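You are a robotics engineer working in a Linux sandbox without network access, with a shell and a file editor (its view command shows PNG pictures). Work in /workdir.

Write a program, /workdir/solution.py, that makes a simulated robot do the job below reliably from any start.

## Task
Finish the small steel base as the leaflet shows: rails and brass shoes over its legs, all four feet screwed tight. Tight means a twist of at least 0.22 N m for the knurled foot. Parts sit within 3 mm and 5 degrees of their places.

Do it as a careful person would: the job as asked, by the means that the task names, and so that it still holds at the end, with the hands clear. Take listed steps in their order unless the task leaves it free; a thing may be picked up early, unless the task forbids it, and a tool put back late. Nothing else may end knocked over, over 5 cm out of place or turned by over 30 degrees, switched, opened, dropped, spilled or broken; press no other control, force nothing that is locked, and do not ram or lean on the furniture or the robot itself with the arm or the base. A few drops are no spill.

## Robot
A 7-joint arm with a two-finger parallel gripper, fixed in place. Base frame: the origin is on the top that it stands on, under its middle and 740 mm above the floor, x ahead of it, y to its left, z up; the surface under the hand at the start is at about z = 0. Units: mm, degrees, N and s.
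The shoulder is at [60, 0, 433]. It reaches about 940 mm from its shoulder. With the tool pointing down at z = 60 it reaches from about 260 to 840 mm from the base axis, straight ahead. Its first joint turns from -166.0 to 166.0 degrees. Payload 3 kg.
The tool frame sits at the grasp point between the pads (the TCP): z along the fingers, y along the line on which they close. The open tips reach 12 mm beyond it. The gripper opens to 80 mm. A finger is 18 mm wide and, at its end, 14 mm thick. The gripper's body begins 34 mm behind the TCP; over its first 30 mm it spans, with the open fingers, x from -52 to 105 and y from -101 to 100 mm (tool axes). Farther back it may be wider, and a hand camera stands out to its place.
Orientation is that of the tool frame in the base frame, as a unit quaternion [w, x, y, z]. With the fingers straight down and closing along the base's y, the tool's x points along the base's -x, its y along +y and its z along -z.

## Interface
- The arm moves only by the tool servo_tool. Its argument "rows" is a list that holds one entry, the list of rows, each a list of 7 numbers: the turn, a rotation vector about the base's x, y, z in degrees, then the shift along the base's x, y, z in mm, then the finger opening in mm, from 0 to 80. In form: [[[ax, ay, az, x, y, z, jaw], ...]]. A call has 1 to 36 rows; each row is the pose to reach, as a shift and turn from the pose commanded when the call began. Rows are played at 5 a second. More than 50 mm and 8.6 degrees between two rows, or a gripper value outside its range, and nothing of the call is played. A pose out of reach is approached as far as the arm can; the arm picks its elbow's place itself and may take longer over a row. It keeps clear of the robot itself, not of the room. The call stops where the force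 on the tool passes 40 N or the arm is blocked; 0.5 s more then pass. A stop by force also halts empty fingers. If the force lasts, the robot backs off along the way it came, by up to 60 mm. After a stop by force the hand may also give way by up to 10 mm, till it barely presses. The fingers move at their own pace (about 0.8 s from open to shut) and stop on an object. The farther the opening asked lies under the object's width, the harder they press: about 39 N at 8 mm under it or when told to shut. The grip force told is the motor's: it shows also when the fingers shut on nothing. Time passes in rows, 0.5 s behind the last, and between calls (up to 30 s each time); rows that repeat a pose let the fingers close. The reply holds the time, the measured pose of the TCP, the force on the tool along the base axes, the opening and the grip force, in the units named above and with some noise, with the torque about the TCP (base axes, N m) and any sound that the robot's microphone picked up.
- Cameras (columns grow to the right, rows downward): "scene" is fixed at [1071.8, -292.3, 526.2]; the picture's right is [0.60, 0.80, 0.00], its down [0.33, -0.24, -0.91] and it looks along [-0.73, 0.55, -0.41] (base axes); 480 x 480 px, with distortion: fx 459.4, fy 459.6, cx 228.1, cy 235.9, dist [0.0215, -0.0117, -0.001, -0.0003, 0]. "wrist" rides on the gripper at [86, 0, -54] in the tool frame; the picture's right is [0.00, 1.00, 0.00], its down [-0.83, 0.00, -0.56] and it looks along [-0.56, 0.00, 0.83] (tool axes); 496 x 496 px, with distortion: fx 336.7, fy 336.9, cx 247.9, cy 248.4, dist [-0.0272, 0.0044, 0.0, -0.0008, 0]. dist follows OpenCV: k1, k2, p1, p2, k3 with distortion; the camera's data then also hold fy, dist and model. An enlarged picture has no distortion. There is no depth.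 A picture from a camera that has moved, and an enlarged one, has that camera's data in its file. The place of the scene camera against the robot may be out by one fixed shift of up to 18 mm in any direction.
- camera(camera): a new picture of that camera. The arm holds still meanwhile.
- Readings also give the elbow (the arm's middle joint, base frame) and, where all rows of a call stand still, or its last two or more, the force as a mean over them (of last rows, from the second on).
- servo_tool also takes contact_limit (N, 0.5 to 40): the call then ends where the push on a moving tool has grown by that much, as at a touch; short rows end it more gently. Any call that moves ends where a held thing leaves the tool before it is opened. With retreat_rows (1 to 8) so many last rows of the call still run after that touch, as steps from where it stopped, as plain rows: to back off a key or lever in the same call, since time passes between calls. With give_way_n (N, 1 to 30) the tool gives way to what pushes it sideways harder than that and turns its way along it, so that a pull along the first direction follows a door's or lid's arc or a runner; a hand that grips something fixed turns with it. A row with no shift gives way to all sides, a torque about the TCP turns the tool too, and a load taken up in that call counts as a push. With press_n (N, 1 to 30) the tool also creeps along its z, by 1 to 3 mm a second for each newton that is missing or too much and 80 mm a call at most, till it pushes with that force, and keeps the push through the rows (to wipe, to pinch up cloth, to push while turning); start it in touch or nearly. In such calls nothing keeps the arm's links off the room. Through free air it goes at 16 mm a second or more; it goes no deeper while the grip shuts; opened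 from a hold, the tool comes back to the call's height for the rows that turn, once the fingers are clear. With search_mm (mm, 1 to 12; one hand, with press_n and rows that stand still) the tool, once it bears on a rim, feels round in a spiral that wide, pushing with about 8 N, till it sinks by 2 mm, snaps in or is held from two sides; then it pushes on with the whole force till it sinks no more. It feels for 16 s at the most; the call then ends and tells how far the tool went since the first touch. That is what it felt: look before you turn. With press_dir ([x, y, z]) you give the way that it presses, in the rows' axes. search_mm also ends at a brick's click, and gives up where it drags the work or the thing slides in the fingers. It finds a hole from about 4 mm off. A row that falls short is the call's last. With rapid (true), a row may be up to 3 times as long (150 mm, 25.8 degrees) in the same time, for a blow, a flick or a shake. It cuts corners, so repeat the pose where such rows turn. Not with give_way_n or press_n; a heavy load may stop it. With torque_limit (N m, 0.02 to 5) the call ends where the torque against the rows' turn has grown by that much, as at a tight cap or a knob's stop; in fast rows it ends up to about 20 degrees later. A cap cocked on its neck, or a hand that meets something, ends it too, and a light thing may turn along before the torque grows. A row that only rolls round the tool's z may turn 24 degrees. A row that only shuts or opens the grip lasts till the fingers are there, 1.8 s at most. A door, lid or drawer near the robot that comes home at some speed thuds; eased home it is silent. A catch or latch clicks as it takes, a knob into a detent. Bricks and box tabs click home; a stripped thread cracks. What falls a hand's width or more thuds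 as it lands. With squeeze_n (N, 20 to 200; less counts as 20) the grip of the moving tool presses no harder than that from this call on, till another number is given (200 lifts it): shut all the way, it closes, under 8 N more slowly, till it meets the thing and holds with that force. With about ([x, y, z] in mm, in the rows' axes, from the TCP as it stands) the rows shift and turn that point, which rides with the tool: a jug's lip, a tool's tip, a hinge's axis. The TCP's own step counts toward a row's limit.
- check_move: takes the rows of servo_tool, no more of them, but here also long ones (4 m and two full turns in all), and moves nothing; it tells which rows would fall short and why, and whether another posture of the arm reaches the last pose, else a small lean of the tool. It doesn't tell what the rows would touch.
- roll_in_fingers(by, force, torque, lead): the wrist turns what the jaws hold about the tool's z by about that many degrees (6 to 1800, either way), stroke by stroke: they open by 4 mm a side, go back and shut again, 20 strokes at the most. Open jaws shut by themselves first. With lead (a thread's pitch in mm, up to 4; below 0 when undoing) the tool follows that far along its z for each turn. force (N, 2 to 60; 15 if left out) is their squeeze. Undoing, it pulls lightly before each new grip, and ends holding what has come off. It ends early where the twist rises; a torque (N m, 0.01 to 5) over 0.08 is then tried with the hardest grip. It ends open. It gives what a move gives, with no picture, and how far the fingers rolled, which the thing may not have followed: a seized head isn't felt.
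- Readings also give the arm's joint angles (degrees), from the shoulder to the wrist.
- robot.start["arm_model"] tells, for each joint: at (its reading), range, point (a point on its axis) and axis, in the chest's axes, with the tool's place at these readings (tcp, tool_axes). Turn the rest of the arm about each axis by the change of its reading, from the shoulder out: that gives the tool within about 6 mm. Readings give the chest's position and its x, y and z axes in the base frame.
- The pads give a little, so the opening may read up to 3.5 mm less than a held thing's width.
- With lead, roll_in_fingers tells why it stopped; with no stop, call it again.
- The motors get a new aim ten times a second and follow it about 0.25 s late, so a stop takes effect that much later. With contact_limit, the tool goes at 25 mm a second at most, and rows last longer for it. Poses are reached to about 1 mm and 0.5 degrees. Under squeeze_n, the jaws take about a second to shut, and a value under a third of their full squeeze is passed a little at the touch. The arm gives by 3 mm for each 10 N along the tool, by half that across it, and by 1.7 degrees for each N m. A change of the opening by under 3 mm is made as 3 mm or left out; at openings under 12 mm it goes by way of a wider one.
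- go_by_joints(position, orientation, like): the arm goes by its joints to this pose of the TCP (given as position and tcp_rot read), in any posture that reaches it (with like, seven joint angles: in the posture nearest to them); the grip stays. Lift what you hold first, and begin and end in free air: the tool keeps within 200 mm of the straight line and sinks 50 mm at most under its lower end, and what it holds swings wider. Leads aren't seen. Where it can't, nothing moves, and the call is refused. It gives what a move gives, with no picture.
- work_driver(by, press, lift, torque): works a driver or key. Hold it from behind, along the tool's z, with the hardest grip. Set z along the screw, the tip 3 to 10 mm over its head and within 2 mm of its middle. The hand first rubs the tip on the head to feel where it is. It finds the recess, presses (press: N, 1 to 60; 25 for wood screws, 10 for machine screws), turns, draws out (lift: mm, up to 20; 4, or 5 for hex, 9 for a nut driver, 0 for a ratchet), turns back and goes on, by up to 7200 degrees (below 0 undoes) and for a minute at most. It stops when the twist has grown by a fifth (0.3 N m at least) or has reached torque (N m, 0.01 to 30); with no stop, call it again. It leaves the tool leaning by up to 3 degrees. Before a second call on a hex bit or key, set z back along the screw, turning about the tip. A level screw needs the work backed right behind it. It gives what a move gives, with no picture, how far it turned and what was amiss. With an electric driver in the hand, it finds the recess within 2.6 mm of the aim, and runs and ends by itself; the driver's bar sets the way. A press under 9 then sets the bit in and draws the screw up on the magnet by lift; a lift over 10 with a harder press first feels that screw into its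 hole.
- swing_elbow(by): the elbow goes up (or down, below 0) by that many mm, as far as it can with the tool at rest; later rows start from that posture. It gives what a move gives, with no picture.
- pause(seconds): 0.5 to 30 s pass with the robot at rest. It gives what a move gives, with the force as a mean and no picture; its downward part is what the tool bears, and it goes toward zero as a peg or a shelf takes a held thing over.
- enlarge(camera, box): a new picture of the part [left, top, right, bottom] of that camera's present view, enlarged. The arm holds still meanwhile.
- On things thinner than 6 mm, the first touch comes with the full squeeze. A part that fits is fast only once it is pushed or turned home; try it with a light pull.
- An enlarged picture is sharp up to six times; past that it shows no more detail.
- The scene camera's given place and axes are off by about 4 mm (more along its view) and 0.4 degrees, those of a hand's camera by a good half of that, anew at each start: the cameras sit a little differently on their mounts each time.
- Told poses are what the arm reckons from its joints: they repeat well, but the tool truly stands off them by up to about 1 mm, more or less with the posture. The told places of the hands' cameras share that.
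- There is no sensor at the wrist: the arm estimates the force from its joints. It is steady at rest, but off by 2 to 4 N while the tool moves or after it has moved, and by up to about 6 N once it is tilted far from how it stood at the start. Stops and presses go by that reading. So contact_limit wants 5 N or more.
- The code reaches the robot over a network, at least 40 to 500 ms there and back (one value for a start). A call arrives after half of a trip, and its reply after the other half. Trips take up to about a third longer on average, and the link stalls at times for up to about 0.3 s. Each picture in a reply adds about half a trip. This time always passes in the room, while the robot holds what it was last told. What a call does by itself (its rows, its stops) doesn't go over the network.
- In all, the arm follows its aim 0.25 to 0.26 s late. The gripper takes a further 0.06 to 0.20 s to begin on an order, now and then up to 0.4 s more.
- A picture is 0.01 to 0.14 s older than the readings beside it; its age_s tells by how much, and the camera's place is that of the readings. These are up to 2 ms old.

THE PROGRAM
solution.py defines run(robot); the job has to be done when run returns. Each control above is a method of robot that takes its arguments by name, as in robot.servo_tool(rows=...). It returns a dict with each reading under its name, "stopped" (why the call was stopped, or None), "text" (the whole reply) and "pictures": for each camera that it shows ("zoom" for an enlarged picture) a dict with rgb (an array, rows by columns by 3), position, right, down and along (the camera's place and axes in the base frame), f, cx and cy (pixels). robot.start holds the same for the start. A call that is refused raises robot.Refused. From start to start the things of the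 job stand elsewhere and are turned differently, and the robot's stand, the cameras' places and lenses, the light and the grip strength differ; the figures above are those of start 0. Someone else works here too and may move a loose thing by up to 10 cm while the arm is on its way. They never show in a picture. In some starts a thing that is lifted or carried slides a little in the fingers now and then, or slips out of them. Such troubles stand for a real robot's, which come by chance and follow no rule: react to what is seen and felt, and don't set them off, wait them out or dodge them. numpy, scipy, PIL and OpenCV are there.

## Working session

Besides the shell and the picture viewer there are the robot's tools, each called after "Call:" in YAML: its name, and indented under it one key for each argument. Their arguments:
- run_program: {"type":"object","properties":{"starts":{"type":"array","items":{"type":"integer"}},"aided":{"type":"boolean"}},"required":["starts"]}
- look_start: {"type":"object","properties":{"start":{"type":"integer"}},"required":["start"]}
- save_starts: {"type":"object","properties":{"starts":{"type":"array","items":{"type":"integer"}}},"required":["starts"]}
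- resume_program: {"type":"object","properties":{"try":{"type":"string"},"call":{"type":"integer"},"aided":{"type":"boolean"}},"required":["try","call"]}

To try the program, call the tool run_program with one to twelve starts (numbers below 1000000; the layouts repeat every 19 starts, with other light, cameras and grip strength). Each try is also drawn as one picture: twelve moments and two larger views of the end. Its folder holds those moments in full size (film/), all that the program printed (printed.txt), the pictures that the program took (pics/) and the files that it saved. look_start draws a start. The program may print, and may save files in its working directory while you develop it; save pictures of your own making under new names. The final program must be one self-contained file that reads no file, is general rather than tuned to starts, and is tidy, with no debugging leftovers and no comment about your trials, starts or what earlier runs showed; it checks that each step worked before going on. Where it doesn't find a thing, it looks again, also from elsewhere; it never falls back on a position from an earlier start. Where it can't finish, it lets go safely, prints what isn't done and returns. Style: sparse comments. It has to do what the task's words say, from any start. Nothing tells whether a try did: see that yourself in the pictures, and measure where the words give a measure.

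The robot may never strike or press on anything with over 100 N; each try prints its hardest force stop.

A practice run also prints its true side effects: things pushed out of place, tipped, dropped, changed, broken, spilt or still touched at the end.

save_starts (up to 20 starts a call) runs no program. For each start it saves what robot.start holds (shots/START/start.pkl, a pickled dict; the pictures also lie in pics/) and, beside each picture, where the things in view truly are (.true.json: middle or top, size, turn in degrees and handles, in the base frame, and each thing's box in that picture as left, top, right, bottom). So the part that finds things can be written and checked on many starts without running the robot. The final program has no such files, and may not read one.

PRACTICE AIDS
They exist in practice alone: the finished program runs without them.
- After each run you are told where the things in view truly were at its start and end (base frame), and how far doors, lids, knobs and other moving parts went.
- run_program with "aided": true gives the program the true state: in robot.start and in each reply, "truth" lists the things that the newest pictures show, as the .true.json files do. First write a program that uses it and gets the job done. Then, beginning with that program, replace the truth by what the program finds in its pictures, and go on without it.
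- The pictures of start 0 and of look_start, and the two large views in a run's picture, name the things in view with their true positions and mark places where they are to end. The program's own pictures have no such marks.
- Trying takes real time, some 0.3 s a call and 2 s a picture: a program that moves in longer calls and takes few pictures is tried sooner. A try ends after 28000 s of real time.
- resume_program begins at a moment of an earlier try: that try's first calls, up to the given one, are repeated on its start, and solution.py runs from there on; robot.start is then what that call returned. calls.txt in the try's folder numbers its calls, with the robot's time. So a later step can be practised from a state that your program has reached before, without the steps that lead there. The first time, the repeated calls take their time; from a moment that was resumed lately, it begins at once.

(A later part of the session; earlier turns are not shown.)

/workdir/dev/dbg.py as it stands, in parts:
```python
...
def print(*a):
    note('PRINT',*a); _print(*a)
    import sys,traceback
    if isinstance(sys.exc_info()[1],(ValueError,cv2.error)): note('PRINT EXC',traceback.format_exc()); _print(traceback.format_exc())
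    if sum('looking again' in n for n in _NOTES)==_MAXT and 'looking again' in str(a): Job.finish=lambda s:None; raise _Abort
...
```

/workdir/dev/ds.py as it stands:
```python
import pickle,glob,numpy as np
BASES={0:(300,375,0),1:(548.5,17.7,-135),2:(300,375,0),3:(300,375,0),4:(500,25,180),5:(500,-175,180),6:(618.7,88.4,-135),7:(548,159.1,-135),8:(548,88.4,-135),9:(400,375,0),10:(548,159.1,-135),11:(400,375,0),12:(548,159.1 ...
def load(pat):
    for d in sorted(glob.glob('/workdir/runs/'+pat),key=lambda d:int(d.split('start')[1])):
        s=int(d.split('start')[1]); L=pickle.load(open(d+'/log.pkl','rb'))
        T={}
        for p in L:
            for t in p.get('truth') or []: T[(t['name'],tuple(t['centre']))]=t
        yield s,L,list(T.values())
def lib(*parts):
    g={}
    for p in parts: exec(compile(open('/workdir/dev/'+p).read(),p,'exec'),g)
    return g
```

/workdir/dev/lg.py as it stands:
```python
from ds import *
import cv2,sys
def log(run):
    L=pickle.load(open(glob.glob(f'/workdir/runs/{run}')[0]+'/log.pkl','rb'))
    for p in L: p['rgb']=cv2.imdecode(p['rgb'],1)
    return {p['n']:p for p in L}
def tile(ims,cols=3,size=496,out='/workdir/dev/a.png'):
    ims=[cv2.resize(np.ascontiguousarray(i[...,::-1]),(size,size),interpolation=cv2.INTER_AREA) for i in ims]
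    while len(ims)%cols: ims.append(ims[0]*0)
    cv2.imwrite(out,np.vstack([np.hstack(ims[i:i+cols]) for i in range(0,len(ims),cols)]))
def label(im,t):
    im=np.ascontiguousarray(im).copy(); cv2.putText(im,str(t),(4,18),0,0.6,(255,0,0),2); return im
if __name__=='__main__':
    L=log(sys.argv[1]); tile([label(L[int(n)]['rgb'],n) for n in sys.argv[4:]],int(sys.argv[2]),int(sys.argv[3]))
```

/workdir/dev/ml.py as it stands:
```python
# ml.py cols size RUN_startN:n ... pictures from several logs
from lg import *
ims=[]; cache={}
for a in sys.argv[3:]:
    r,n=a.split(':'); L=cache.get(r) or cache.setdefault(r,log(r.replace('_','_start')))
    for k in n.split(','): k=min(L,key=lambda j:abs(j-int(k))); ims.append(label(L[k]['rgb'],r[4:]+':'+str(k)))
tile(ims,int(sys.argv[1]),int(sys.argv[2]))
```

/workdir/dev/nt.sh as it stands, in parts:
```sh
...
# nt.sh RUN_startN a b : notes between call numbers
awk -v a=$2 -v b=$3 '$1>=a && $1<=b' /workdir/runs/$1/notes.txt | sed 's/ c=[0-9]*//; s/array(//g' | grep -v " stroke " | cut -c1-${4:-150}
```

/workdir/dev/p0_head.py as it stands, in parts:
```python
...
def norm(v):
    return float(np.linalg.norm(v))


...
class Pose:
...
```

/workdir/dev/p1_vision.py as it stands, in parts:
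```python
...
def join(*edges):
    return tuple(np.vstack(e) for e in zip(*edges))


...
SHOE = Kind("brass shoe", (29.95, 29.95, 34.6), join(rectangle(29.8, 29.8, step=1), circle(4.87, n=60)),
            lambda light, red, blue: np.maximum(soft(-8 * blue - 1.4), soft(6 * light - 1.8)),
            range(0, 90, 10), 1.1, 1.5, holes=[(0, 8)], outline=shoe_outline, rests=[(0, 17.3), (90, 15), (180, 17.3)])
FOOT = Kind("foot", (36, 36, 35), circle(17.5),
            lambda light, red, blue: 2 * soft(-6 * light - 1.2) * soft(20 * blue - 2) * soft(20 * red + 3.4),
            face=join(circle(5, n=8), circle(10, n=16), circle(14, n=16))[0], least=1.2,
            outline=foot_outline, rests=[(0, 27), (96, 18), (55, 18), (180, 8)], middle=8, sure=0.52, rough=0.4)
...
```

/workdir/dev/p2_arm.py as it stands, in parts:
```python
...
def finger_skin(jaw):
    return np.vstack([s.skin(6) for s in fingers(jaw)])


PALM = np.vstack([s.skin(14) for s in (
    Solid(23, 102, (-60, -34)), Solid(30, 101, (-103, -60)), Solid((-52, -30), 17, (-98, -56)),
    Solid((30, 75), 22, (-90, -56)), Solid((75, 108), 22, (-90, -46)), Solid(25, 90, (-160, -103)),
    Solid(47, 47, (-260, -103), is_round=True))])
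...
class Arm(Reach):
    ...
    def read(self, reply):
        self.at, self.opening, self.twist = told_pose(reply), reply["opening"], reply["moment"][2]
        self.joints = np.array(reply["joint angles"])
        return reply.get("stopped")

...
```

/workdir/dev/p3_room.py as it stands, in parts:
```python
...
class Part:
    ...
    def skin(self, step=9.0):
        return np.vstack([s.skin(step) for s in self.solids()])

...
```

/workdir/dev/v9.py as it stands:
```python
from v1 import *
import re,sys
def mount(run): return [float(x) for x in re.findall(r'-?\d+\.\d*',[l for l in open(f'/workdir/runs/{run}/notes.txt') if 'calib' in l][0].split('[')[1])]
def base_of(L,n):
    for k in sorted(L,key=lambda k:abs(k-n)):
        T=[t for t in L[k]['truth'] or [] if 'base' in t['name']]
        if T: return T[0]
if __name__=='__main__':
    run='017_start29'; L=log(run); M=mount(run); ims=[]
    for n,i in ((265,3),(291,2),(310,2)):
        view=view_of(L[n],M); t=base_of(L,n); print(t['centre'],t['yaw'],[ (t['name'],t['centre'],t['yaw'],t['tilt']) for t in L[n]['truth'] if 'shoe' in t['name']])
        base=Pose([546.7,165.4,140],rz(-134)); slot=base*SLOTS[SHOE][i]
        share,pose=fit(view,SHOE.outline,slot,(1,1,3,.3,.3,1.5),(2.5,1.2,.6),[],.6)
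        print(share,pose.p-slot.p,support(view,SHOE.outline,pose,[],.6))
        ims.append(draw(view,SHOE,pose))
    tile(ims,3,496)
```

```bash
cd /workdir; grep -v "spot foot\| stroke " runs/028_start147/notes.txt | awk '$1>=700 && $1<=760' | sed 's/ c=[0-9]*//; s/array(//g' | cut -c1-150; grep "^7[45][0-9] " runs/028_start147/spy.txt | grep servo | sed 's/tcp_rot[^;]*;//; s/joint angles[^;]*//; s/mean force[^;]*;//' | cut -c1-260 | tail -9; cd dev; python3 ml.py 3 400 028_155:139,149 028_147:$(grep " grip " ../runs/028_start147/notes.txt | tail -2 | cut -d' ' -f1 | tr '\n' ',')760,792
```

```text
728 t=1335 foot 1 [-0.14  0.46  1.33]
730 t=1341 spot shoe's bore 0.98 [-0.2 -0.1  0. ] None
732 t=1343 spot shoe's bore 0.98 [-0.2 -0.1  0. ] None
732 t=1343 SLOT 0 60 [[-0.1, -0.1,  0.3])]
732 t=1343 PICK foot [351. 198.  31.] 3 grip [-0. -0. -3.] tilt 42 jaw 50 lifts 2
737 t=1350 locate foot 0.99 [-0.1 -0.7 -1. ]
739 t=1359 shut 33.9
741 t=1362 grip 0.85 [-4.71  0.49  3.55] 4.4
743 t=1369 mark foot None
745 t=1371 spot shoe's bore 0.98 [-0.1 -0.1  0. ] None
747 t=1374 spot shoe's bore 0.98 [0.1 0.3 0. ] None
747 t=1374 SLOT 0 60 [[-0.2, -0. , -0.3])]
749 t=1377 mark foot None
750 t=1377 grip 0.95 [-0.63 -0.07  1.15] 2.2
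751 t=1380 over [-0.22  0.37 20.02] 0.0
752 t=1383 sink 0.6 [0.19 0.2 ]
753 t=1383 grip 0.98 [ 0.12 -0.07 -0.04] 0.6
753 t=1383 entered 7.3 0.7
744 servo_tool {} rows=6 | t: 1371.2 ; position: [550.3, 41.0, 176.4] ;  wrist_force: [-1.7, -0.2, 1.8] ;  moment: [0.38, -0.01, 0.04] ; opening: 33.9 ; finger_force: 38.5 ; 
746 servo_tool {} rows=8 | t: 1373.7 ; position: [607.7, 71.3, 147.4] ;  wrist_force: [-1.9, -0.4, 2.4] ;  moment: [0.14, -0.21, 0.01] ; opening: 33.9 ; finger_force: 39.0 ; 
748 servo_tool {} rows=12 | t: 1377.0 ; position: [515.0, 18.2, 208.0] ;  wrist_force: [-1.2, 0.5, 1.9] ;  moment: [0.45, -0.07, 0.17] ; opening: 33.9 ; finger_force: 39.1 ; 
751 servo_tool {'squeeze_n': 24} rows=9 | t: 1379.7 ; position: [515.2, 18.7, 186.6] ;  wrist_force: [-0.4, 1.1, 1.5] ;  moment: [-0.16, 0.08, 0.01] ; opening: 34.2 ; finger_force: 25.1 ; 
752 servo_tool {'contact_limit': 6} rows=15 | t: 1383.4 ; position: [515.1, 18.6, 174.7] ;  wrist_force: [-1.1, 0.6, 4.6] ; moment: [0.28, -0.07, 0.01] ; opening: 34.2 ; finger_force: 24.5 ; 
754 servo_tool {} rows=4 | t: 1385.2 ; position: [515.2, 18.7, 174.7] ;  wrist_force: [-1.0, 0.2, 2.6] ;  moment: [0.23, -0.04, -0.02] ; opening: 46.2 ; finger_force: 0.1 ; 
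755 servo_tool {} rows=11 | t: 1388.0 ; position: [515.4, 18.5, 259.5] ;  wrist_force: [-1.5, 1.0, 1.5] ;  moment: [-0.08, -0.11, 0.06] ; opening: 46.2 ; finger_force: 0.0 ; 
756 servo_tool {} rows=15 | t: 1391.7 ; position: [563.3, 68.9, 244.9] ;  wrist_force: [-0.9, 0.6, 1.3] ;  moment: [-0.05, 0.07, -0.1] ; opening: 46.2 ; finger_force: 0.1 ; 
759 servo_tool {} rows=5 | t: 1393.7 ; position: [540.0, 92.5, 241.1] ;  wrist_force: [-1.0, -0.6, -0.4] ;  moment: [0.16, -0.17, -0.21] ; opening: 46.2 ; finger_force: 0.0 ; 
```

View /workdir/dev/a.png

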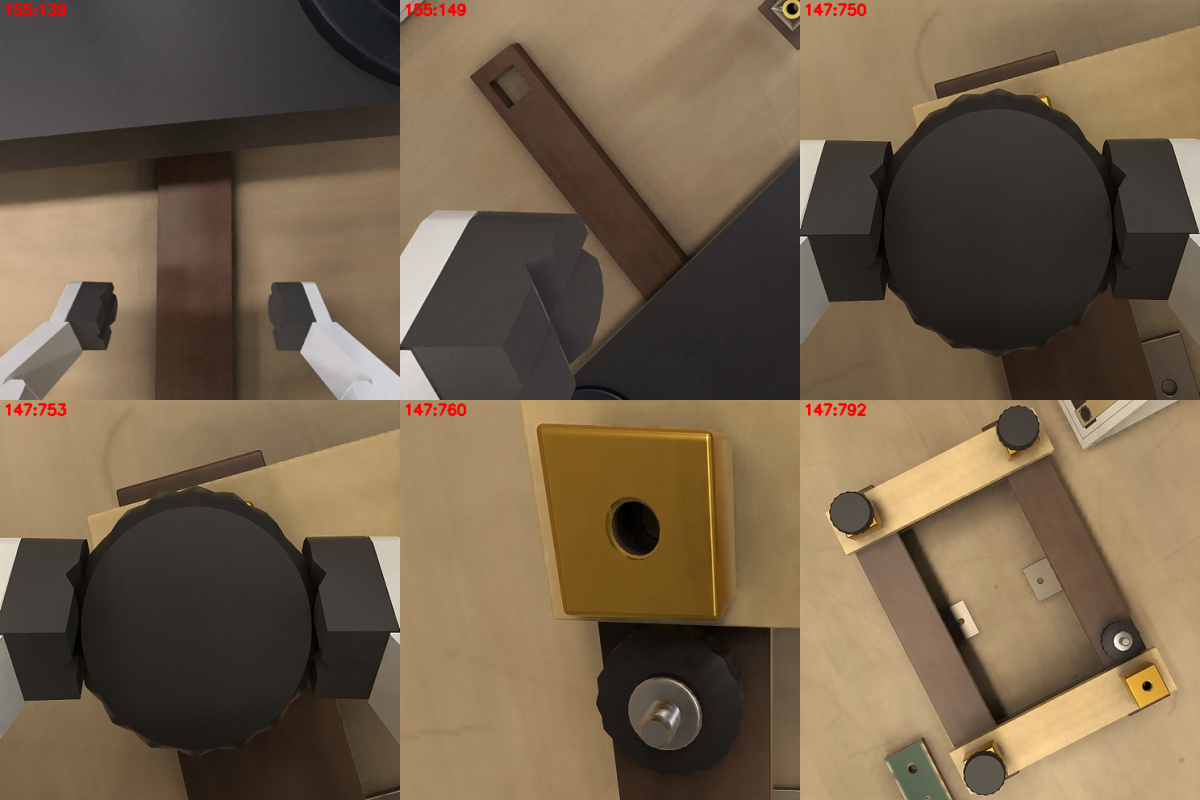

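```bash
cd /workdir; sed -n '/^def visible/,/^class Kind/p' dev/p1_vision.py; sed -n '/^def foot_outline/,/^def [a-eg-z]/p' dev/p1_vision.py | head -30
```

```text
def visible(view, outline, pose, solids):
    points, tangents = outline(pose.inv()(view.eye))
    keep = view.shows(pose(points), 4) & ~hidden(view.eye, pose(points), [*solids, *view.fingers])
    return points[keep], pose.R.apply(tangents[keep])


def support(view, outline, pose, solids=(), give=0.45):
    """The share of the outline that lies on sharp edges, for each direction in the picture."""
    points, tangents = visible(view, outline, pose, solids)
    if len(points) < 12:
        return np.zeros(8)
    normals, weight, steps, slope, crest, grain = crests(view, pose(points), tangents, 4 * give, 9)
    scale = view.scale(pose(points).mean(0))
    near = np.abs(steps) < give * scale + 0.8
    k = int(max(max(5, 1.5 * scale) / (steps[1] - steps[0]), 4))
    flanks = np.lib.stride_tricks.sliding_window_view(np.pad(slope, ((0, 0), (k, k)), "edge"), k + 1, 1).min(2)
    found = np.clip(((slope - 2.0 * np.maximum(flanks[:, k:], flanks[:, :-k]) - 1.5 * grain) * crest)[:, near].max(1) / 0.012, 0, 1)
    weight = weight[:, None] * (normals @ circle(1, n=16)[0][:8, :2].T) ** 2
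    return found @ weight / (weight.sum(0) + 0.5)


def fit(view, outline, pose, slack, reaches, solids=(), give=0.45):
    """Moves the pose till its outline lies on the picture's edges. Gives the least share found, and the pose.

    slack: how far it may shift (mm) and turn (degrees) along its own axes; reaches: how far edges are sought.
    """
    slack, x = np.array(slack, float), np.zeros(6)

    def moved(x):
        return pose * Pose(x[:3] * slack[:3], Rot.from_rotvec(x[3:] * slack[3:], degrees=True))

    for reach in reaches:
        own, tangents = visible(view, outline, moved(x), solids)
        if len(own) < 12:
            return 0.0, pose
        points, n = moved(x)(own), np.arange(len(own))
        normals, weight, steps, slope, crest, grain = crests(view, points, tangents, reach, 4)
        i = 1 + np.argmax((crest * np.sqrt(np.maximum(slope - 2 * grain, 0)) * np.exp(-(steps / steps[-1]) ** 2))[:, 1:-1], axis=1)
        left, mid, right = slope[n, i - 1], slope[n, i], slope[n, i + 1]
        uv, scale = view.project(points), view.scale(points.mean(0))
        offset = (steps[i] + (steps[1] - steps[0]) * np.clip(0.5 * (left - right) / (left - 2 * mid + right - 1e-9), -1, 1)) / scale
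        jac = np.array([((view.project(moved(x + d)(own)) - uv) * normals).sum(1) for d in np.eye(6) * 0.01]).T / (0.01 * scale)
        weight = weight * np.clip((mid - 2.2 * grain) / 0.02, 0, 1) * crest[n, i] * 30 / (weight.sum() * (0.25 * reach) ** 2)
        step = np.zeros(6)
        for width in np.geomspace(0.6, 0.2, 6) * reach:
            trust = weight / (1 + ((offset - jac @ step) / max(width, 0.7 / scale)) ** 2) ** 2
            step = np.linalg.solve(jac.T @ (jac * trust[:, None]) + np.eye(6), jac.T @ (trust * offset) - x)
        x = x + step
    return support(view, outline, moved(x), solids, give).min(), moved(x)


def best_of(fits):
    return max(fits, key=lambda f: f[0])


def box_edges(size, radius, eye):
    """The edges of a box with rounded edges, its top at z = 0, as seen from the eye."""
    core, middle, edges = size / 2 - radius, -UP * size[2] / 2, []
    for along, signs in itertools.product(range(3), itertools.product((-1, 1), repeat=2)):
        u, (a, b) = np.eye(3)[along], np.eye(3)[[along - 1, along - 2]] * np.array(signs)[:, None]
        centre = middle + core * (a + b)
        out = np.cross(u, eye - centre)
        out *= np.sign(out @ (a + b)) / (norm(out) + 1e-9)
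        faces = [side for side in (a, b) if (eye - centre) @ side > radius]
        if len(faces) == 2:
            front = max(faces, key=lambda side: (eye - centre) @ side)
            out = (a + b + front) / np.sqrt(5)
        if faces:
            points, tangents = line(*(centre + radius * out + s * u * (core - 1) for s in (-1, 1)), 1.0)
            edges.append((points, tangents * (0.5 if len(faces) == 2 or (eye - centre) @ faces[0] < 0.5 * norm(eye) else 1)))
    return join(*edges)


def turned_edges(profile, eye, n):
    """The outline of a convex turned shape, given by radii and heights from the top down, as seen from the eye."""
    corners = np.array([(0, profile[0][1]), *profile, (0, profile[-1][1])], float)
    edges = []
    for before, (r, z), after in zip(corners, corners[1:], corners[2:]):
        points, tangents = circle(r, z=z, n=n)
        out, up = points[:, :2] @ eye[:2] / r - r, eye[2] - z
        faces = [dr * up - dz * out > 0 for dr, dz in ((r, z) - before, after - (r, z))]
        edges.append((points[faces[0] != faces[1]], tangents[faces[0] != faces[1]]))
        if after[0] == r and norm(eye[:2]) > max(r, 0.25 * abs(up)):
            for side in (-1, 1):
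                p = rz(bearing(eye) + side * np.degrees(np.arccos(r / norm(eye[:2])))).apply([r, 0, 0])
                edges.append(line(p + UP * z, p + UP * after[1], 1.3))
    return join(*edges)


def foot_outline(eye):
    edges, others = [], []
    for profile, n in (([(16.5, 0), (18, -2), (18, -14)], 80), ([(8.5, -16), (8.5, -20)], 36),
                       ([(3.7, -21), (3.7, -33.5), (2.9, -35)], 18)):
        points, tangents = turned_edges(profile, eye, n)
        rays = points[:, None] + np.linspace(1, 45, 30)[:, None] * ((eye - points) / norm(eye))[:, None]
        keep = ~np.any([s.distance(rays).min(1) < 0.5 for s in others] or [np.zeros(len(points))], axis=0)
        edges.append((points[keep], tangents[keep]))
        others.append(Solid(profile[1][0], profile[1][0], (profile[-1][1], profile[0][1]), is_round=True))
    return join(*edges)


def foot_doubt(view, pose):
    """A foot's outline also fits its mirror image. Gives how far its top, where in view, lacks a rim or shows steel."""
    eye, (points, tangents) = pose.inv()(view.eye), circle(16.5, n=80)
    near = points @ eye > 0.3 * 16.5 * norm(eye[:2])
    rim = support(view, lambda _: (points[near], tangents[near]), pose, give=0.9).mean()
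    inner, outer = (tones(sample(view.rgb, view.project(pose(circle(r)[0]))[None]))[..., 0].mean() for r in (6, 12))
    return np.clip(5 * eye[2] / norm(eye), 0, 1) * (1 - rim + np.clip(2 * (inner - outer) - 0.4, 0, 1))


def shoe_outline(eye):
    edges, height, aside = [box_edges(SHOE.size, 1.3, eye)], SHOE.size[2], norm(eye[:2])
    if eye[2] > 0.2 * aside:
        edges.append(circle(4.87, n=60))
    if -height - eye[2] > 0.2 * aside:
        edges.append(rectangle(25.4, 25.4, z=-height, step=2.0))
    return join(*edges)


def soft(x):
    return np.clip(0.5 + x, 0.0, 1.0)


class Kind:
def foot_outline(eye):
    edges, others = [], []
    for profile, n in (([(16.5, 0), (18, -2), (18, -14)], 80), ([(8.5, -16), (8.5, -20)], 36),
                       ([(3.7, -21), (3.7, -33.5), (2.9, -35)], 18)):
        points, tangents = turned_edges(profile, eye, n)
        rays = points[:, None] + np.linspace(1, 45, 30)[:, None] * ((eye - points) / norm(eye))[:, None]
        keep = ~np.any([s.distance(rays).min(1) < 0.5 for s in others] or [np.zeros(len(points))], axis=0)
        edges.append((points[keep], tangents[keep]))
        others.append(Solid(profile[1][0], profile[1][0], (profile[-1][1], profile[0][1]), is_round=True))
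    return join(*edges)


def foot_doubt(view, pose):
    """A foot's outline also fits its mirror image. Gives how far its top, where in view, lacks a rim or shows steel."""
    eye, (points, tangents) = pose.inv()(view.eye), circle(16.5, n=80)
    near = points @ eye > 0.3 * 16.5 * norm(eye[:2])
    rim = support(view, lambda _: (points[near], tangents[near]), pose, give=0.9).mean()
    inner, outer = (tones(sample(view.rgb, view.project(pose(circle(r)[0]))[None]))[..., 0].mean() for r in (6, 12))
    return np.clip(5 * eye[2] / norm(eye), 0, 1) * (1 - rim + np.clip(2 * (inner - outer) - 0.4, 0, 1))


def shoe_outline(eye):
```

```bash
cd /workdir; for s in 152 156; do f=runs/028_start$s; grep -v "spot \|fit_rails" $f/notes.txt | grep -B14 -m1 "no way" | sed 's/ c=[0-9]*//; s/array(//g' | cut -c1-140; n=$(grep "PRINT.*left the tool" $f/notes.txt | tail -1 | cut -d' ' -f1); grep "^\($((n-1))\|$n\) " $f/spy.txt | sed 's/tcp_rot.*opening/opening/; s/joint angles[^;]*//' | cut -c1-220; done
```

```text
426 t=885 locate brass shoe 0.98 [ 0.   0.1 -0.7]
428 t=894 shut 30.1
430 t=896 grip 0.91 [-0.64  0.47 -0.68] 0.4
433 t=911 mark brass shoe None
439 t=923 SLOT 3 180 [[-0.3,  1.2, -1.4])]
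441 t=926 mark brass shoe None
442 t=926 grip 0.88 [0.14 0.03 0.32] 1.4
443 t=929 over [ 0.22  0.2  37.05] 0.04
444 t=931 sink 31.1 [-0.44 -0.5 ]
445 t=932 sink 30.7 [-0.34 -0.9 ]
447 t=942 sink 0.4 [ 0.06 -0.4 ]
448 t=942 grip 0.97 [ 0.77 -0.   -0.32] 1.0
448 t=942 entered -0.2 1.0
451 t=947 height brass shoe 3 0.99 1.0 [1.12 1.09 0.36]
451 t=947 PRINT no way was found to take the brass shoe; looking again
380 servo_tool {'squeeze_n': 200} rows=4 | t: 792.5 ; position: [521.2, 47.8, 17.5] ; opening: 30.1 ; finger_force: 37.5 ; 
381 servo_tool {} rows=10 | t: 794.8 ; position: [520.9, 47.7, 108.0] ; opening: 0.0 ; finger_force: 25.0 ; ; stopped in row 10: the held thing left the tool; the commanded pose is now the measured one
390 t=816 entered 0.9 0.2
393 t=821 height brass shoe 1 0.99 1.0 [ 0.35 -0.04 -0.29]
397 t=826 SLOT 2 90 [[-0.9, -0.1,  0.5])]
397 t=826 PICK brass shoe [578. 300.  17.] 0 grip [ 0.  0. -8.] tilt 0 jaw 44 lifts 2
402 t=833 locate brass shoe 0.8 [-0.9  0.4 -0.8]
404 t=842 shut 30.0
406 t=844 grip 0.95 [-1.37 -1.06 -0.65] 0.2
408 t=852 mark brass shoe [-0.2 -0.   0. ]
409 t=852 grip 0.99 [ 0.02 -0.01 -0.04] 0.1
410 t=855 over [-0.12 -0.05 37.04] 0.03
411 t=859 sink 0.2 [ 0.13 -0.07]
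412 t=859 grip 0.99 [ 0.06 -0.01 -0.03] 0.1
412 t=859 entered 1.1 0.2
415 t=863 height brass shoe 2 0.99 1.0 [ 0.21  0.15 -0.61]
415 t=863 PRINT no way was found to take the brass shoe; looking again
355 enlarge {'camera': 'wrist', 'box': [124, 248, 360, 484]} rows= | 2.07 times; it has an f, cx and cy of its own
356 servo_tool {} rows=30 | t: 749.1 ; position: [699.7, 157.5, 214.7] ; opening: 0.0 ; finger_force: 17.0 ; ; heard: thud ; stopped in row 15: the held thing left the tool; the commanded pose is now the measured one
```

```bash
cd /workdir; grep "PICK\|PRINT\|identify brass\|SET DOWN\|SOUND\|FOUND" runs/028_start152/notes.txt | sed 's/ c=[0-9]*//; s/array(//g' | cut -c1-190 | head -40; for n in $(grep "PRINT.*left the tool" runs/028_start152/notes.txt | cut -d' ' -f1); do grep "^$n " runs/028_start152/spy.txt | sed 's/tcp_rot.*opening/opening/; s/joint angles[^;]*//' | cut -c1-160; done; grep "PICK\|PRINT\|identify brass\|SET DOWN\|SOUND" runs/028_start156/notes.txt | sed 's/ c=[0-9]*//; s/array(//g' | cut -c1-150 | sed -n '8,30p'
```

```text
47 t=62 identify brass shoe [0.85 0.24 0.24 0.42 0.56] [246. 240.  17.] 0
48 t=62 identify brass shoe [0.83 0.45 0.45 0.4  0.59] [239. 141.  17.] 0
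49 t=62 identify brass shoe [0.87 0.28 0.33 0.28 0.63] [418.  87.  17.] 0
50 t=62 identify brass shoe [0.89 0.31 0.27 0.43 0.66] [475.  70.  17.] 0
54 t=62 FOUND [('long ', 90, 335, 7, 0), ('long ', -6, 325, 7, 0), ('short', 612, 433, 6, 0), ('short', 504, 383, 5, 0), ('brass', 246, 240, 17, 0), ('brass', 239, 141, 17, 0), ('brass', 418
54 t=62 PICK brass shoe [246. 240.  17.] 0 grip [ 0.  0. -8.] tilt 0 jaw 44 lifts 2
60 t=87 identify brass shoe [ 0.05 -0.01 -0.02 -0.01 -0.01] [253. 248.  17.] 0
60 t=87 PRINT the brass shoe isn't where it was; looking again
74 t=103 identify brass shoe [0.82 0.46 0.46 0.4  0.44] [164. 203.  17.] 0
74 t=103 PICK foot [325. 226.  27.] 0 grip [-0. -0. -5.] tilt 0 jaw 50 lifts 2
83 t=130 SET DOWN 0 [401. -24.  30.]
103 t=187 PICK long walnut rail [ -6. 325.   7.] 0 grip [69.  0.  1.] tilt 10 jaw 58 lifts 3
121 t=236 PICK long walnut rail [ 90. 335.   7.] 0 grip [45.  0. -0.] tilt 0 jaw 58 lifts 3
130 t=283 SET DOWN 0 [ 33. 422.  14.]
150 t=330 PICK long walnut rail [-12. 433.   8.] 0 grip [57. -0.  1.] tilt 10 jaw 58 lifts 2
178 t=392 PICK short maple rail [612. 433.   6.] 0 grip [-12.   0.   1.] tilt 10 jaw 58 lifts 2
201 t=439 PICK short maple rail [504. 383.   5.] 0 grip [-12.   0.   1.] tilt 10 jaw 58 lifts 2
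224 t=482 PICK brass shoe [475.  70.  17.] 0 grip [ 0.  0. -8.] tilt 0 jaw 44 lifts 2
232 t=499 PRINT the arm was stopped: stopped in row 7: the held thing left the tool; looking again
260 t=548 identify brass shoe [ 0.08 -0.04 -0.03 -0.02 -0.03] [573. 742.  17.] 0
261 t=548 identify brass shoe [ 0.06 -0.07 -0.11 -0.12 -0.15] [318. 743.  17.] 0
262 t=548 identify brass shoe [ 0.07 -0.06 -0.05 -0.07 -0.03] [382. 743.  17.] 0
263 t=548 identify brass shoe [ 0.07 -0.05 -0.02 -0.03 -0.04] [488. 742.  17.] 0
268 t=555 identify brass shoe [0.17 0.68 0.69 0.65 0.13] [445.  47.  15.] 90
272 t=562 identify brass shoe [0.53 0.77 0.81 0.66 0.49] [446.  47.  15.] 90
278 t=574 PICK brass shoe [418.  87.  17.] 0 grip [ 0.  0. -8.] tilt 0 jaw 44 lifts 2
301 t=621 PICK brass shoe [239. 141.  17.] 0 grip [ 0.  0. -8.] tilt 7 jaw 44 lifts 2
309 t=640 PRINT the arm was stopped: stopped in row 5: the held thing left the tool; looking again
319 t=653 identify brass shoe [0.91 0.44 0.45 0.53 0.67] [232. 139.  17.] 0
325 t=664 PICK brass shoe [232. 139.  17.] 0 grip [ 0.  0. -8.] tilt 15 jaw 44 lifts 2
347 t=718 PICK brass shoe [445.  47.  15.] 90 grip [ -3.   0. -17.] tilt 42 jaw 44 lifts 2
356 t=740 SET DOWN 90 [521.  47.  19.]
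373 t=774 PICK brass shoe [520.  48.  15.] 90 grip [ -3.   0. -17.] tilt 33 jaw 44 lifts 2
381 t=795 PRINT the arm was stopped: stopped in row 10: the held thing left the tool; looking again
392 t=814 identify brass shoe [0.28 0.67 0.67 0.68 0.3 ] [470.  71.  15.] 90
396 t=820 identify brass shoe [0.58 0.91 0.84 0.59 0.6 ] [470.  71.  14.] 90
396 t=820 PICK brass shoe [470.  71.  14.] 90 grip [ -1.   0. -17.] tilt 7 jaw 44 lifts 2
405 t=845 SET DOWN 90 [496.  47.  15.]
421 t=876 PICK brass shoe [496.  47.  15.] 90 grip [ -3.  -0. -17.] tilt 33 jaw 44 lifts 2
451 t=947 PRINT no way was found to take the brass shoe; looking again
232 servo_tool {} rows=10 | t: 498.8 ; position: [474.6, 70.1, 100.2] ; opening: 0.0 ; finger_force: 25.7 ; ; stopped in row 7: the held thing left the tool; th
309 servo_tool {} rows=11 | t: 639.8 ; position: [250.2, 149.1, 72.6] ; opening: 0.0 ; finger_force: 28.9 ; ; stopped in row 5: the held thing left the tool; th
381 servo_tool {} rows=10 | t: 794.8 ; position: [520.9, 47.7, 108.0] ; opening: 0.0 ; finger_force: 25.0 ; ; stopped in row 10: the held thing left the tool; t
80 t=150 PRINT the arm was stopped: stopped in row 5: the held thing left the tool; looking again
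94 t=171 identify brass shoe [0.86 0.46 0.45 0.42 0.58] [569. 164.  17.] 0
94 t=171 PICK brass shoe [569. 164.  17.] 0 grip [ 0.  0. -8.] tilt 7 jaw 44 lifts 2
103 t=200 SET DOWN 0 [668. 363.  26.]
122 t=245 PICK long walnut rail [765. 105.   7.] 0 grip [-57.   0.   1.] tilt 10 jaw 58 lifts 2
130 t=263 PRINT the arm was stopped: stopped in row 5: the held thing left the tool; looking again
154 t=303 PICK long walnut rail [766. 105.   7.] 0 grip [-57.   0.   1.] tilt 10 jaw 58 lifts 2
179 t=354 PICK long walnut rail [696. 107.   6.] 0 grip [75.  0.  1.] tilt 10 jaw 58 lifts 2
196 t=393 PICK short maple rail [ 243. -106.    5.] 0 grip [-54.   0.   1.] tilt 10 jaw 58 lifts 2
205 t=421 SET DOWN 0 [713. 181.  15.]
223 t=465 PICK short maple rail [658. 179.   8.] 0 grip [-36.  -0.  -0.] tilt 0 jaw 58 lifts 2
249 t=518 PICK short maple rail [313. -43.   7.] 0 grip [-54.   0.   2.] tilt 20 jaw 58 lifts 2
258 t=551 SET DOWN 0 [261. 362.  16.]
277 t=598 PICK short maple rail [213. 333.   8.] 0 grip [ 0. -0.  1.] tilt 10 jaw 58 lifts 2
299 t=642 PICK brass shoe [510. 371.  17.] 0 grip [ 0.  0. -8.] tilt 0 jaw 44 lifts 2
305 t=651 identify brass shoe [ 0.07  0.03  0.03 -0.01  0.06] [514. 354.  17.] 0
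305 t=651 PRINT the brass shoe isn't where it was; looking again
315 t=668 identify brass shoe [0.83 0.42 0.42 0.4  0.46] [509. 312.  17.] 0
322 t=680 PICK brass shoe [509. 312.  17.] 0 grip [ 0.  0. -8.] tilt 0 jaw 44 lifts 2
346 t=726 PICK brass shoe [666. 363.  17.] 0 grip [-0.  0. -8.] tilt 0 jaw 44 lifts 2
356 t=749 SOUND [('heard', 'thud')]
356 t=749 PRINT the arm was stopped: stopped in row 15: the held thing left the tool; looking again
367 t=765 identify brass shoe [ 0.17 -0.06 -0.04  0.9   0.28] [590. 136.  15.] 90
```

```bash
cd /workdir; grep "identify brass\|locate brass\|fit_rails" runs/028_start156/notes.txt | tail -12 | cut -c1-140; cd dev; cat > cases.txt <<'E'
4 shoe 90 FAIL q [-88. -111.] xy [588. 136.] yaw 173 base 4 stand 200
0 shoe 0 FAIL q [-136. -173.] xy [164. 202.] yaw -124 base 60 stand 0
8 shoe 0 FAIL q [-179. 100.] xy [745. 144.] yaw 20 base 20 stand 200
E
grep FAIL mc3.txt >> cases.txt; python3 mcw.py < cases.txt; python3 ml.py 3 400 028_156:367,$(grep "identify brass\|locate brass" ../runs/028_start156/notes.txt | tail -1 | cut -d' ' -f1) 028_152:74
```

```text
367 t=765 c=94 identify brass shoe [ 0.17 -0.06 -0.04  0.9   0.28] [590. 136.  15.] 90
369 t=772 c=94 identify brass shoe [0.5  0.71 0.85 0.85 0.44] [589. 136.  15.] 90
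380 t=790 c=95 locate brass shoe 0.85 [-1.  -0.4 -0.6]
402 t=833 c=96 locate brass shoe 0.8 [-0.9  0.4 -0.8]
422 t=877 c=99 fit_rails 0.98 [501.64  24.98 140.  ] 179.6
426 t=886 c=100 identify brass shoe [0.21 0.52 0.85 0.84 0.51] [589. 136.  15.] 90
431 t=898 c=103 fit_rails 0.98 [502.1   24.89 140.  ] 179.6
437 t=912 c=104 identify brass shoe [0.57 0.8  0.67 0.63 0.54] [589. 135.  15.] 90
444 t=928 c=108 fit_rails 0.98 [501.56  25.06 140.  ] 179.6
450 t=942 c=109 identify brass shoe [0.59 0.79 0.75 0.22 0.48] [589. 135.  15.] 90
457 t=958 c=112 fit_rails 0.98 [501.86  25.   140.  ] 179.6
463 t=971 c=113 identify brass shoe [0.56 0.9  0.89 0.66 0.51] [589. 135.  15.] 90
4 shoe 90 q [-88. -111.]  base 4  best 5 {'clear': 359, 'ok': 1, 'berth': 1}
0 shoe 0 q [-136. -173.]  base 60  best -6 {'clear': 528}
8 shoe 0 q [-179. 100.]  base 20  best 7 {'clear': 527, 'spare': 1}
0 shoe 90 q [155. 125.]  base 20  best 8 {'clear': 342, 'spare': 17, 'jaw': 1}
18 foot 0 q [164.  49.]  base 9  best 11 {'clear': 524, 'spare': 4}
6 foot 96 q [164. -79.]  base 2  best 2 {'clear': 360}
7 shoe 0 q [103. 113.]  base 2  best 8 {'clear': 525, 'way': 3}
8 shoe 0 q [ 96. 117.]  base 4  best 8 {'clear': 522, 'way': 5, 'jaw': 1}
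3 foot 55 q [ 142. -118.]  base 9  best 2 {'clear': 360}
11 shoe 90 q [ 145. -111.]  base 4  best -2 {'clear': 360}
9 foot 55 q [164.   9.]  base 7  best 10 {'clear': 350, 'jaw': 3, 'spare': 7}
15 foot 0 q [175.  45.]  base 20  best 21 {'clear': 510, 'spare': 17, 'jaw': 1}
0 shoe 0 q [ -91. -124.]  base 12  best -3 {'clear': 528}
5 foot 96 q [171. -94.]  base 15  best 2 {'clear': 360}
```

View /workdir/dev/a.png

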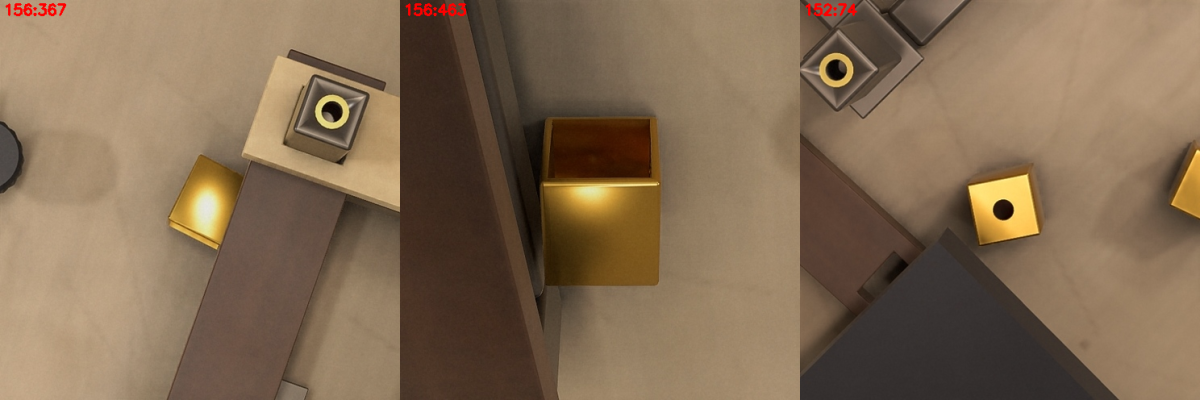

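```bash
cd /workdir
python3 - <<'E'
import glob,re,numpy as np,collections
S=collections.defaultdict(list)
for d in sorted(glob.glob('runs/02[678]_start*')):
    L=open(d+'/notes.txt').read().split('\n')
    for i,l in enumerate(L):
        if ' PICK foot' in l:
            m=re.search(r'\] (\d+) grip .* tilt (\d+)',l); seg=[]
            for x in L[i+1:]:
                if ' PICK ' in x or 'PRINT' in x or ' foot ' in x and 'mark' not in x and 'locate' not in x: break
                seg.append(x)
            g=[np.array(re.search(r'\[(.*)\]',x)[1].split(),float) for x in seg if ' grip ' in x]
            ent=[x for x in seg if 'entered' in x]
            if ent: S[(int(m[1])>30,int(m[2]))].append((np.linalg.norm(np.sum(g[:2],0)[[0,2]]),sum(' sink ' in x for x in seg)))
for k in sorted(S):
    a=np.array(S[k]); print(k,len(a),'corr',np.sort(a[:,0]).round(1)[-5:],'median',np.median(a[:,0]).round(1),'sinks',np.bincount(a[:,1].astype(int)))
E
python3 -c "
import sys; sys.path.insert(0,'/workdir/dev')
from off import *
print(len(PALM),len(finger_skin(44)),len(Part(FOOT,Pose([0,0,0])).skin(4)),len(Part(SHOE,Pose([0,0,0])).skin(4)))"
```

```text
(False, 0) 85 corr [1.5 2.  2.1 3.2 7.1] median 0.7 sinks [ 0 53  9 20  2  1]
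(False, 7) 11 corr [1.  1.3 1.4 1.6 6.6] median 0.6 sinks [0 8 1 1 0 0 0 0 0 0 0 0 0 0 0 0 0 1]
(False, 15) 6 corr [0.5 0.8 1.1 1.5 2.1] median 1.0 sinks [0 5 1]
(False, 24) 12 corr [1.5 1.5 1.6 4.6 6.1] median 1.2 sinks [0 5 2 2 0 1 0 0 0 0 1 0 0 0 0 1]
(False, 33) 1 corr [1.3] median 1.3 sinks [0 1]
(False, 42) 4 corr [0.8 1.4 4.5 7.1] median 3.0 sinks [0 3 0 0 0 1]
(True, 49) 8 corr [1.  1.2 1.5 2.  4.5] median 1.1 sinks [0 3 0 3 0 2]
1440 520 522 418
```

```bash
cd /workdir; python3 - <<'E'
import glob,re,numpy as np,collections
for d in sorted(glob.glob('runs/02[678]_start*')):
    L=open(d+'/notes.txt').read().split('\n')
    for i,l in enumerate(L):
        if ' PICK foot' in l:
            seg=[]
            for x in L[i+1:]:
                if ' PICK ' in x or 'PRINT' in x or ' foot ' in x and 'mark' not in x and 'locate' not in x: break
                seg.append(x)
            g=[np.array(re.search(r'\[(.*)\]',x)[1].split(),float) for x in seg if ' grip ' in x]
            ns=sum(' sink ' in x for x in seg)
            if ns and (ns>6 or np.linalg.norm(np.sum(g[:2],0)[[0,2]])>4):
                print(d[5:],re.sub(r' t=\d+ c=\d+','',l))
                print('    ',' | '.join(re.sub(r' +',' ',re.sub(r' t=\d+ c=\d+','',x)) if ' sink ' not in x else 's'+x.split()[4] for x in seg if re.search(' grip | sink |entered',x))[:520])
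E
```

```text
026_start112 566 PICK foot [220.  85.  27.] 0 grip [-0. -0. -5.] tilt 24 jaw 50 lifts 2
     573 grip 0.98 [-0.3 1.43 -0.07] 0.9 | 576 grip 0.98 [ 0.84 -0.01 -0.54] 1.2 | s7.2 | s7.0 | s2.8 | s2.9 | s2.9 | s2.8 | s2.8 | 589 grip 0.98 [-0.22 0.1 0.64] 1.4 | 596 grip 0.96 [-0.07 0.02 -0.03] 0.4 | s5.3 | s5.3 | s0.6 | 602 grip 0.95 [0.09 0.06 0.53] 0.3 | 602 entered 5.0 0.1
026_start121 754 PICK foot [219. 333.  18.] 95 grip [-0.  0. -8.] tilt 49 jaw 50 lifts 2
     763 grip 0.89 [ 0.9 -0.14 0.06] 2.4 | 768 grip 0.86 [-4.65 -0.4 2.4 ] 3.5 | s0.5 | 771 grip 0.81 [-2.72 0.06 0.38] 6.5 | 771 entered 7.6 6.6
027_start128 620 PICK foot [210. 181.  27.] 1 grip [-0. -0. -5.] tilt 7 jaw 50 lifts 2
     629 grip 0.95 [ 1.33 -0.35 -0.36] 0.9 | 633 grip 0.84 [ 4.63 0.07 -2.46] 3.3 | s15.1 | s15.1 | s11.8 | s11.8 | s6.2 | s6.2 | s6.1 | s6.1 | s5.9 | 649 grip 0.82 [-0.81 0.09 3.49] 4.1 | 658 grip 0.72 [1.03 0.01 1.05] 16.3 | s10.6 | s7.5 | s7.5 | s7.5 | s7.5 | s7.7 | 669 grip 0.98 [0.1 0.2 6.16] 1.5 | 676 grip 0.98 [-0.14 -0.11 0.24] 1.2 | s6.5 | s1.4 | 680 grip 0.96 [-0.29 0.17 0.43] 0.7 | 680 entered 6.2 0.7
027_start146 632 PICK foot [189.  77.  27.] 1 grip [ 0.  0. -5.] tilt 24 jaw 50 lifts 2
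     641 grip 0.86 [-0.91 0.35 3.31] 4.8 | 645 grip 0.88 [-1.11 0.14 0.87] 0.5 | s8.7 | s8.7 | s5.1 | s4.2 | s1.7 | 654 grip 0.85 [-3.73 -0.23 3.87] 1.1 | 654 entered 5.4 1.2
028_start147 732 PICK foot [351. 198.  31.] 3 grip [-0. -0. -3.] tilt 42 jaw 50 lifts 2
     741 grip 0.85 [-4.71 0.49 3.55] 4.4 | 750 grip 0.95 [-0.63 -0.07 1.15] 2.2 | s0.6 | 753 grip 0.98 [ 0.12 -0.07 -0.04] 0.6 | 753 entered 7.3 0.7
028_start151 555 PICK foot [456. 461.  27.] 3 grip [ 0.  0. -5.] tilt 0 jaw 50 lifts 2
     564 grip 0.97 [-0.11 0.31 1.36] 2.1 | 567 grip 0.97 [-1.11 0.46 5.68] 3.5 | s3.4 | s3.4 | s-1.2 | 573 grip 0.96 [-0.02 -0.07 0.62] 0.3 | 573 entered 5.7 0.1
028_start151 803 PICK foot [176.  89.  27.] 0 grip [ 4. -1. -1.] tilt 42 jaw 50 lifts 2
     812 grip 0.94 [-1.17 0.66 1.64] 2.2 | 822 grip 0.97 [1.59 0.21 2.83] 0.3 | s7.3 | s7.3 | s4.0 | s3.9 | s0.2 | 831 grip 0.95 [-0.17 -0.51 1.24] 1.0 | 831 entered 6.6 1.1
028_start158 671 PICK foot [224.   5.  27.] 2 grip [ 0. -0. -5.] tilt 24 jaw 50 lifts 2
     680 grip 0.92 [ 1.62 1.04 -0.83] 4.0 | 684 grip 0.91 [ 3.24 -0.2 -2.92] 0.4 | s7.1 | s7.1 | s7.1 | s7.1 | s7.2 | 694 grip 0.92 [ 0.25 -0.07 -0.19] 0.2 | 701 grip 0.92 [-0.41 0.05 -0.09] 0.9 | s7.6 | s7.6 | s7.6 | s7.6 | s7.6 | 711 grip 0.92 [-2.07 0.17 1.46] 1.5 | 718 grip 0.93 [-0.32 -0.02 0.16] 0.2 | s7.7 | s7.7 | s4.4 | s4.1 | s0.6 | 727 grip 0.96 [ 1.34 -0.18 -2.02] 1.0 | 727 entered 9.3 1.2
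```

```bash
cd /workdir/dev; cat b20.sh v20.py; cat v1.py | head -40; sed -n '/^def crests/,/^def visible/p' p1_vision.py
```

```text
#!/bin/bash
cd /workdir/dev; export OMP_NUM_THREADS=1 OPENBLAS_NUM_THREADS=1; (python3 v20.py $1 0 2 > o1.txt &  python3 v20.py $1 1 2 > o2.txt; wait); cat o1.txt o2.txt > o.txt
python3 - <<'P'
import re,numpy as np,collections
G=collections.defaultdict(list)
for l in open('/workdir/dev/o.txt'):
    w=l.split()
    if w[2]=='none': G['none'].append((0,float(w[3]),l)); continue
    t=float(w[3]); G[('rack' if w[4]=='z22' else min((0,55,93,180),key=lambda r:abs(r-t)))].append((float(w[10]),float(w[6]),l))
for k,v in G.items(): print(k,len(v),'margins',np.round(np.percentile([a[0] for a in v],[0,10,50]),2),'scores',np.round(np.percentile([a[1] for a in v],[0,10,50,90,100]),2))
for k,v in G.items():
    for a in sorted(v)[:3]:
        if k!='none' and (a[0]<0.06 or a[1]<.58): print('  ',a[2].strip())
P
# identify benchmark
from v9 import *
import v1
S=pickle.load(open('idset.pkl','rb')); want=sys.argv[1]; part_,parts_=int(sys.argv[2]),int(sys.argv[3])
class FE:
    def zoom(s,*a): return s.view
    tint=Eyes.tint
for o in [o for o in S if want in o['kind']][part_::parts_]:
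    K=FOOT if want=='foot' else SHOE; p=dict(o['pic'],rgb=cv2.imdecode(o['pic']['rgb'],1)); e=FE(); e.view=view_of(p,o['M']); room=Room(e); b=o['base']
    e.wood=np.median(tones(e.view.rgb).reshape(-1,3),axis=0)
    room.base=Pose([b[0],b[1],140],rz(b[2])); room.rack=room.base*Pose([213,-166,-121]); t=o['truth']
    got=[]; v1.g['note']=lambda *a:got.append(a)
    xy=np.array(t['centre'][:2] if t else o['mid'][:2])+[1.5,-1]
    part=room.identify(K,Pose([*xy,K.size[2]]))
    sc=got[0][2]; rests=[r[0] for r in K.rests for _ in range(3 if 0<r[0]<180 else 1+(K is FOOT and not r[0]))]
    if not t: print(o['run'][2:],o['n'],'none',sc.max()); continue
    true=min(set(rests),key=lambda r:abs(r-t['tilt'])); right=max(s for s,r in zip(sc,rests) if r==true); wrong,wr=max((s,r) for s,r in zip(sc,rests) if r!=true)
    print(o['run'][2:],o['n'],'true',t['tilt'],f'z{t["centre"][2]:.0f} right {right:.2f} wrong {wrong:.2f}({wr}) margin {right-wrong:.2f}',part and round(part.lean),flush=True)
from lg import *
g=lib('p0_head.py','p1_vision.py','p2_arm.py','p3_room.py','p4_plan.py','p5_job.py'); g['note']=lambda *a:None; globals().update(g)
np.set_printoptions(suppress=True,linewidth=200,precision=2)
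def tcp(p): w,x,y,z=p['quat']; return Pose(p['tcp'],Rot.from_quat([x,y,z,w]))
def view_of(p,mount): return View(p,np.array(mount),fingers(p['opening'],tcp(p)))
def draw(view,kind,pose,im=None,col=(0,255,0),up=1):
    if im is None: im=cv2.resize(view.rgb.astype(np.uint8),None,fx=up,fy=up,interpolation=cv2.INTER_CUBIC)
    pts=pose(kind.outline(pose.inv()(view.eye))[0])
    for u,v in (view.project(pts)+.5)*up-.5:
        if 0<=u<im.shape[1]-1 and 0<=v<im.shape[0]-1: cv2.circle(im,(int(round(u)),int(round(v))),1,col,-1)
    return im
def crop(im,c,h):
    u,v=np.clip(c,h,im.shape[0]-h).astype(int); return im[v-h:v+h,u-h:u+h]
if __name__=='__main__':
    L=log('015_start4'); M=[-0.07,-0.21,0.05,0.62,-1.33,-4.63]; ims=[]
    for n,xy,yaw in ((54,(508,173),-153),(55,(567,165),-125),(66,(567,165),-125)):
        view=view_of(L[n],M); kind=SHOE; mid=np.array([*xy,17.3]); plan=Plan(view,mid,55,1.0)
        for tilt,height in kind.rests:
            yaws=range(0,360,15) if 0<tilt<180 else range(0,90,10)
            sc,start=max((plan.align(kind,kind.lying(mid,y,tilt,height),16) for y in yaws),key=lambda a:a[0])
            upward=np.abs(start.R.inv().apply(UP))
            found,share=fit([view],kind.outline,start,(*(3-2*upward),*(4*upward)),(2.5,1.2,.7))
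            ims.append(label(crop(draw(view,kind,found,up=4),view.project(mid)*4,280),f'{n} {tilt} {sc:.2f} {share:.2f}'))
    tile(ims,3,400)
def crests(view, points, tangents, reach, fewest):
    """Looks reach mm, or fewest pixels, to both sides of an outline for edges that run along it.

    Gives for each point its normal in the picture and its weight, then the steps (px) and the slopes across it.
    """
    uv, scale = view.project(points), view.scale(points.mean(0))
    t = view.project(points + 0.2 * tangents) - uv
    length = np.linalg.norm(t, axis=1, keepdims=True) + 1e-9
    t /= length
    normals, steps = np.c_[-t[:, 1], t[:, 0]], np.linspace(-1, 1, 41) * max(reach * scale, fewest)
    spacing = steps[1] - steps[0]
    image = view.smooth(round(max(1.0, 0.9 * spacing), 1))

    def slopes(uv):
        along = np.linspace(-1, 1, 5) * max(0.4 * scale, 2.0)
        profile = np.mean([sample(image, (uv + a * t)[:, None] + steps[:, None] * normals[:, None]) for a in along], 0)
        return np.linalg.norm(np.gradient(profile, axis=1), axis=2) * max(1.5, spacing) / spacing

    slope, grain = slopes(uv), np.median(slopes(np.random.default_rng(0).uniform(0, view.size, uv.shape)))
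    crest = np.pad((slope[:, 1:-1] >= slope[:, :-2]) & (slope[:, 1:-1] > slope[:, 2:]), ((0, 0), (1, 1)))
    return normals, length[:, 0] / (0.2 * scale), steps, slope, crest, grain


def visible(view, outline, pose, solids):
```

```bash
cd /workdir/dev; cat > v21.py <<'E'
# replay the in-hand fits of feet: chain from the planned grasp
from v9 import *
import glob
def cases(pattern):
    for d in sorted(glob.glob('/workdir/runs/'+pattern)):
        run=d.split('/')[-1]; N=open(d+'/notes.txt').read().split('\n'); L=None
        for i,l in enumerate(N):
            if ' PICK foot' in l:
                seg=[]
                for x in N[i+1:]:
                    if ' PICK ' in x or 'PRINT' in x or 'entered' in x or ' sink ' in x: break
                    seg.append(x)
                ns=[int(x.split()[0]) for x in seg if ' grip ' in x]
                if ns:
                    L=L or log(run); m=re.search(r'\] (\d+) grip \[(.*)\] tilt (\d+)',l)
                    yield dict(run=run,M=mount(run),lean=int(m[1]),p=np.array(m[2].split(),float),tilt=int(m[3]),pics=[L[n] for n in ns],ns=ns,notes=[x for x in seg if ' grip ' in x])
if __name__=='__main__':
    C=[c for p in ('02[12678]_start*',) for c in cases(p)]
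    for c in C:
        for p in c['pics']: p['rgb']=cv2.imencode('.jpg',p['rgb'],[1,98])[1]
    pickle.dump(C,open('heldset.pkl','wb')); print(len(C))
    print([t for t in C[0]['pics'][0]['truth'] if 'foot' in t['name']])
E
python3 v21.py
```

```text
237
[{'name': 'knurled foot', 'centre': [325.0, 226.0, 18.0], 'size': [36.0, 36.0, 35.0], 'yaw': 120.0, 'tilt': 0, 'foot_top_z': [0.0, 35.0]}, {'name': 'knurled foot', 'centre': [478.0, 146.0, 108.0], 'size': [36.0, 36.0, 35.0], 'yaw': -86.0, 'tilt': 0, 'foot_top_z': [90.0, 125.0]}, {'name': 'knurled foot', 'centre': [312.0, 100.0, 18.0], 'size': [36.0, 36.0, 35.0], 'yaw': 7.0, 'tilt': 0, 'foot_top_z': [0.0, 35.0]}, {'name': 'knurled foot', 'centre': [617.0, 210.0, 22.0], 'size': [36.0, 36.0, 35.0], 'yaw': 0.0, 'tilt': 0, 'foot_top_z': [4.0, 39.0]}]
```

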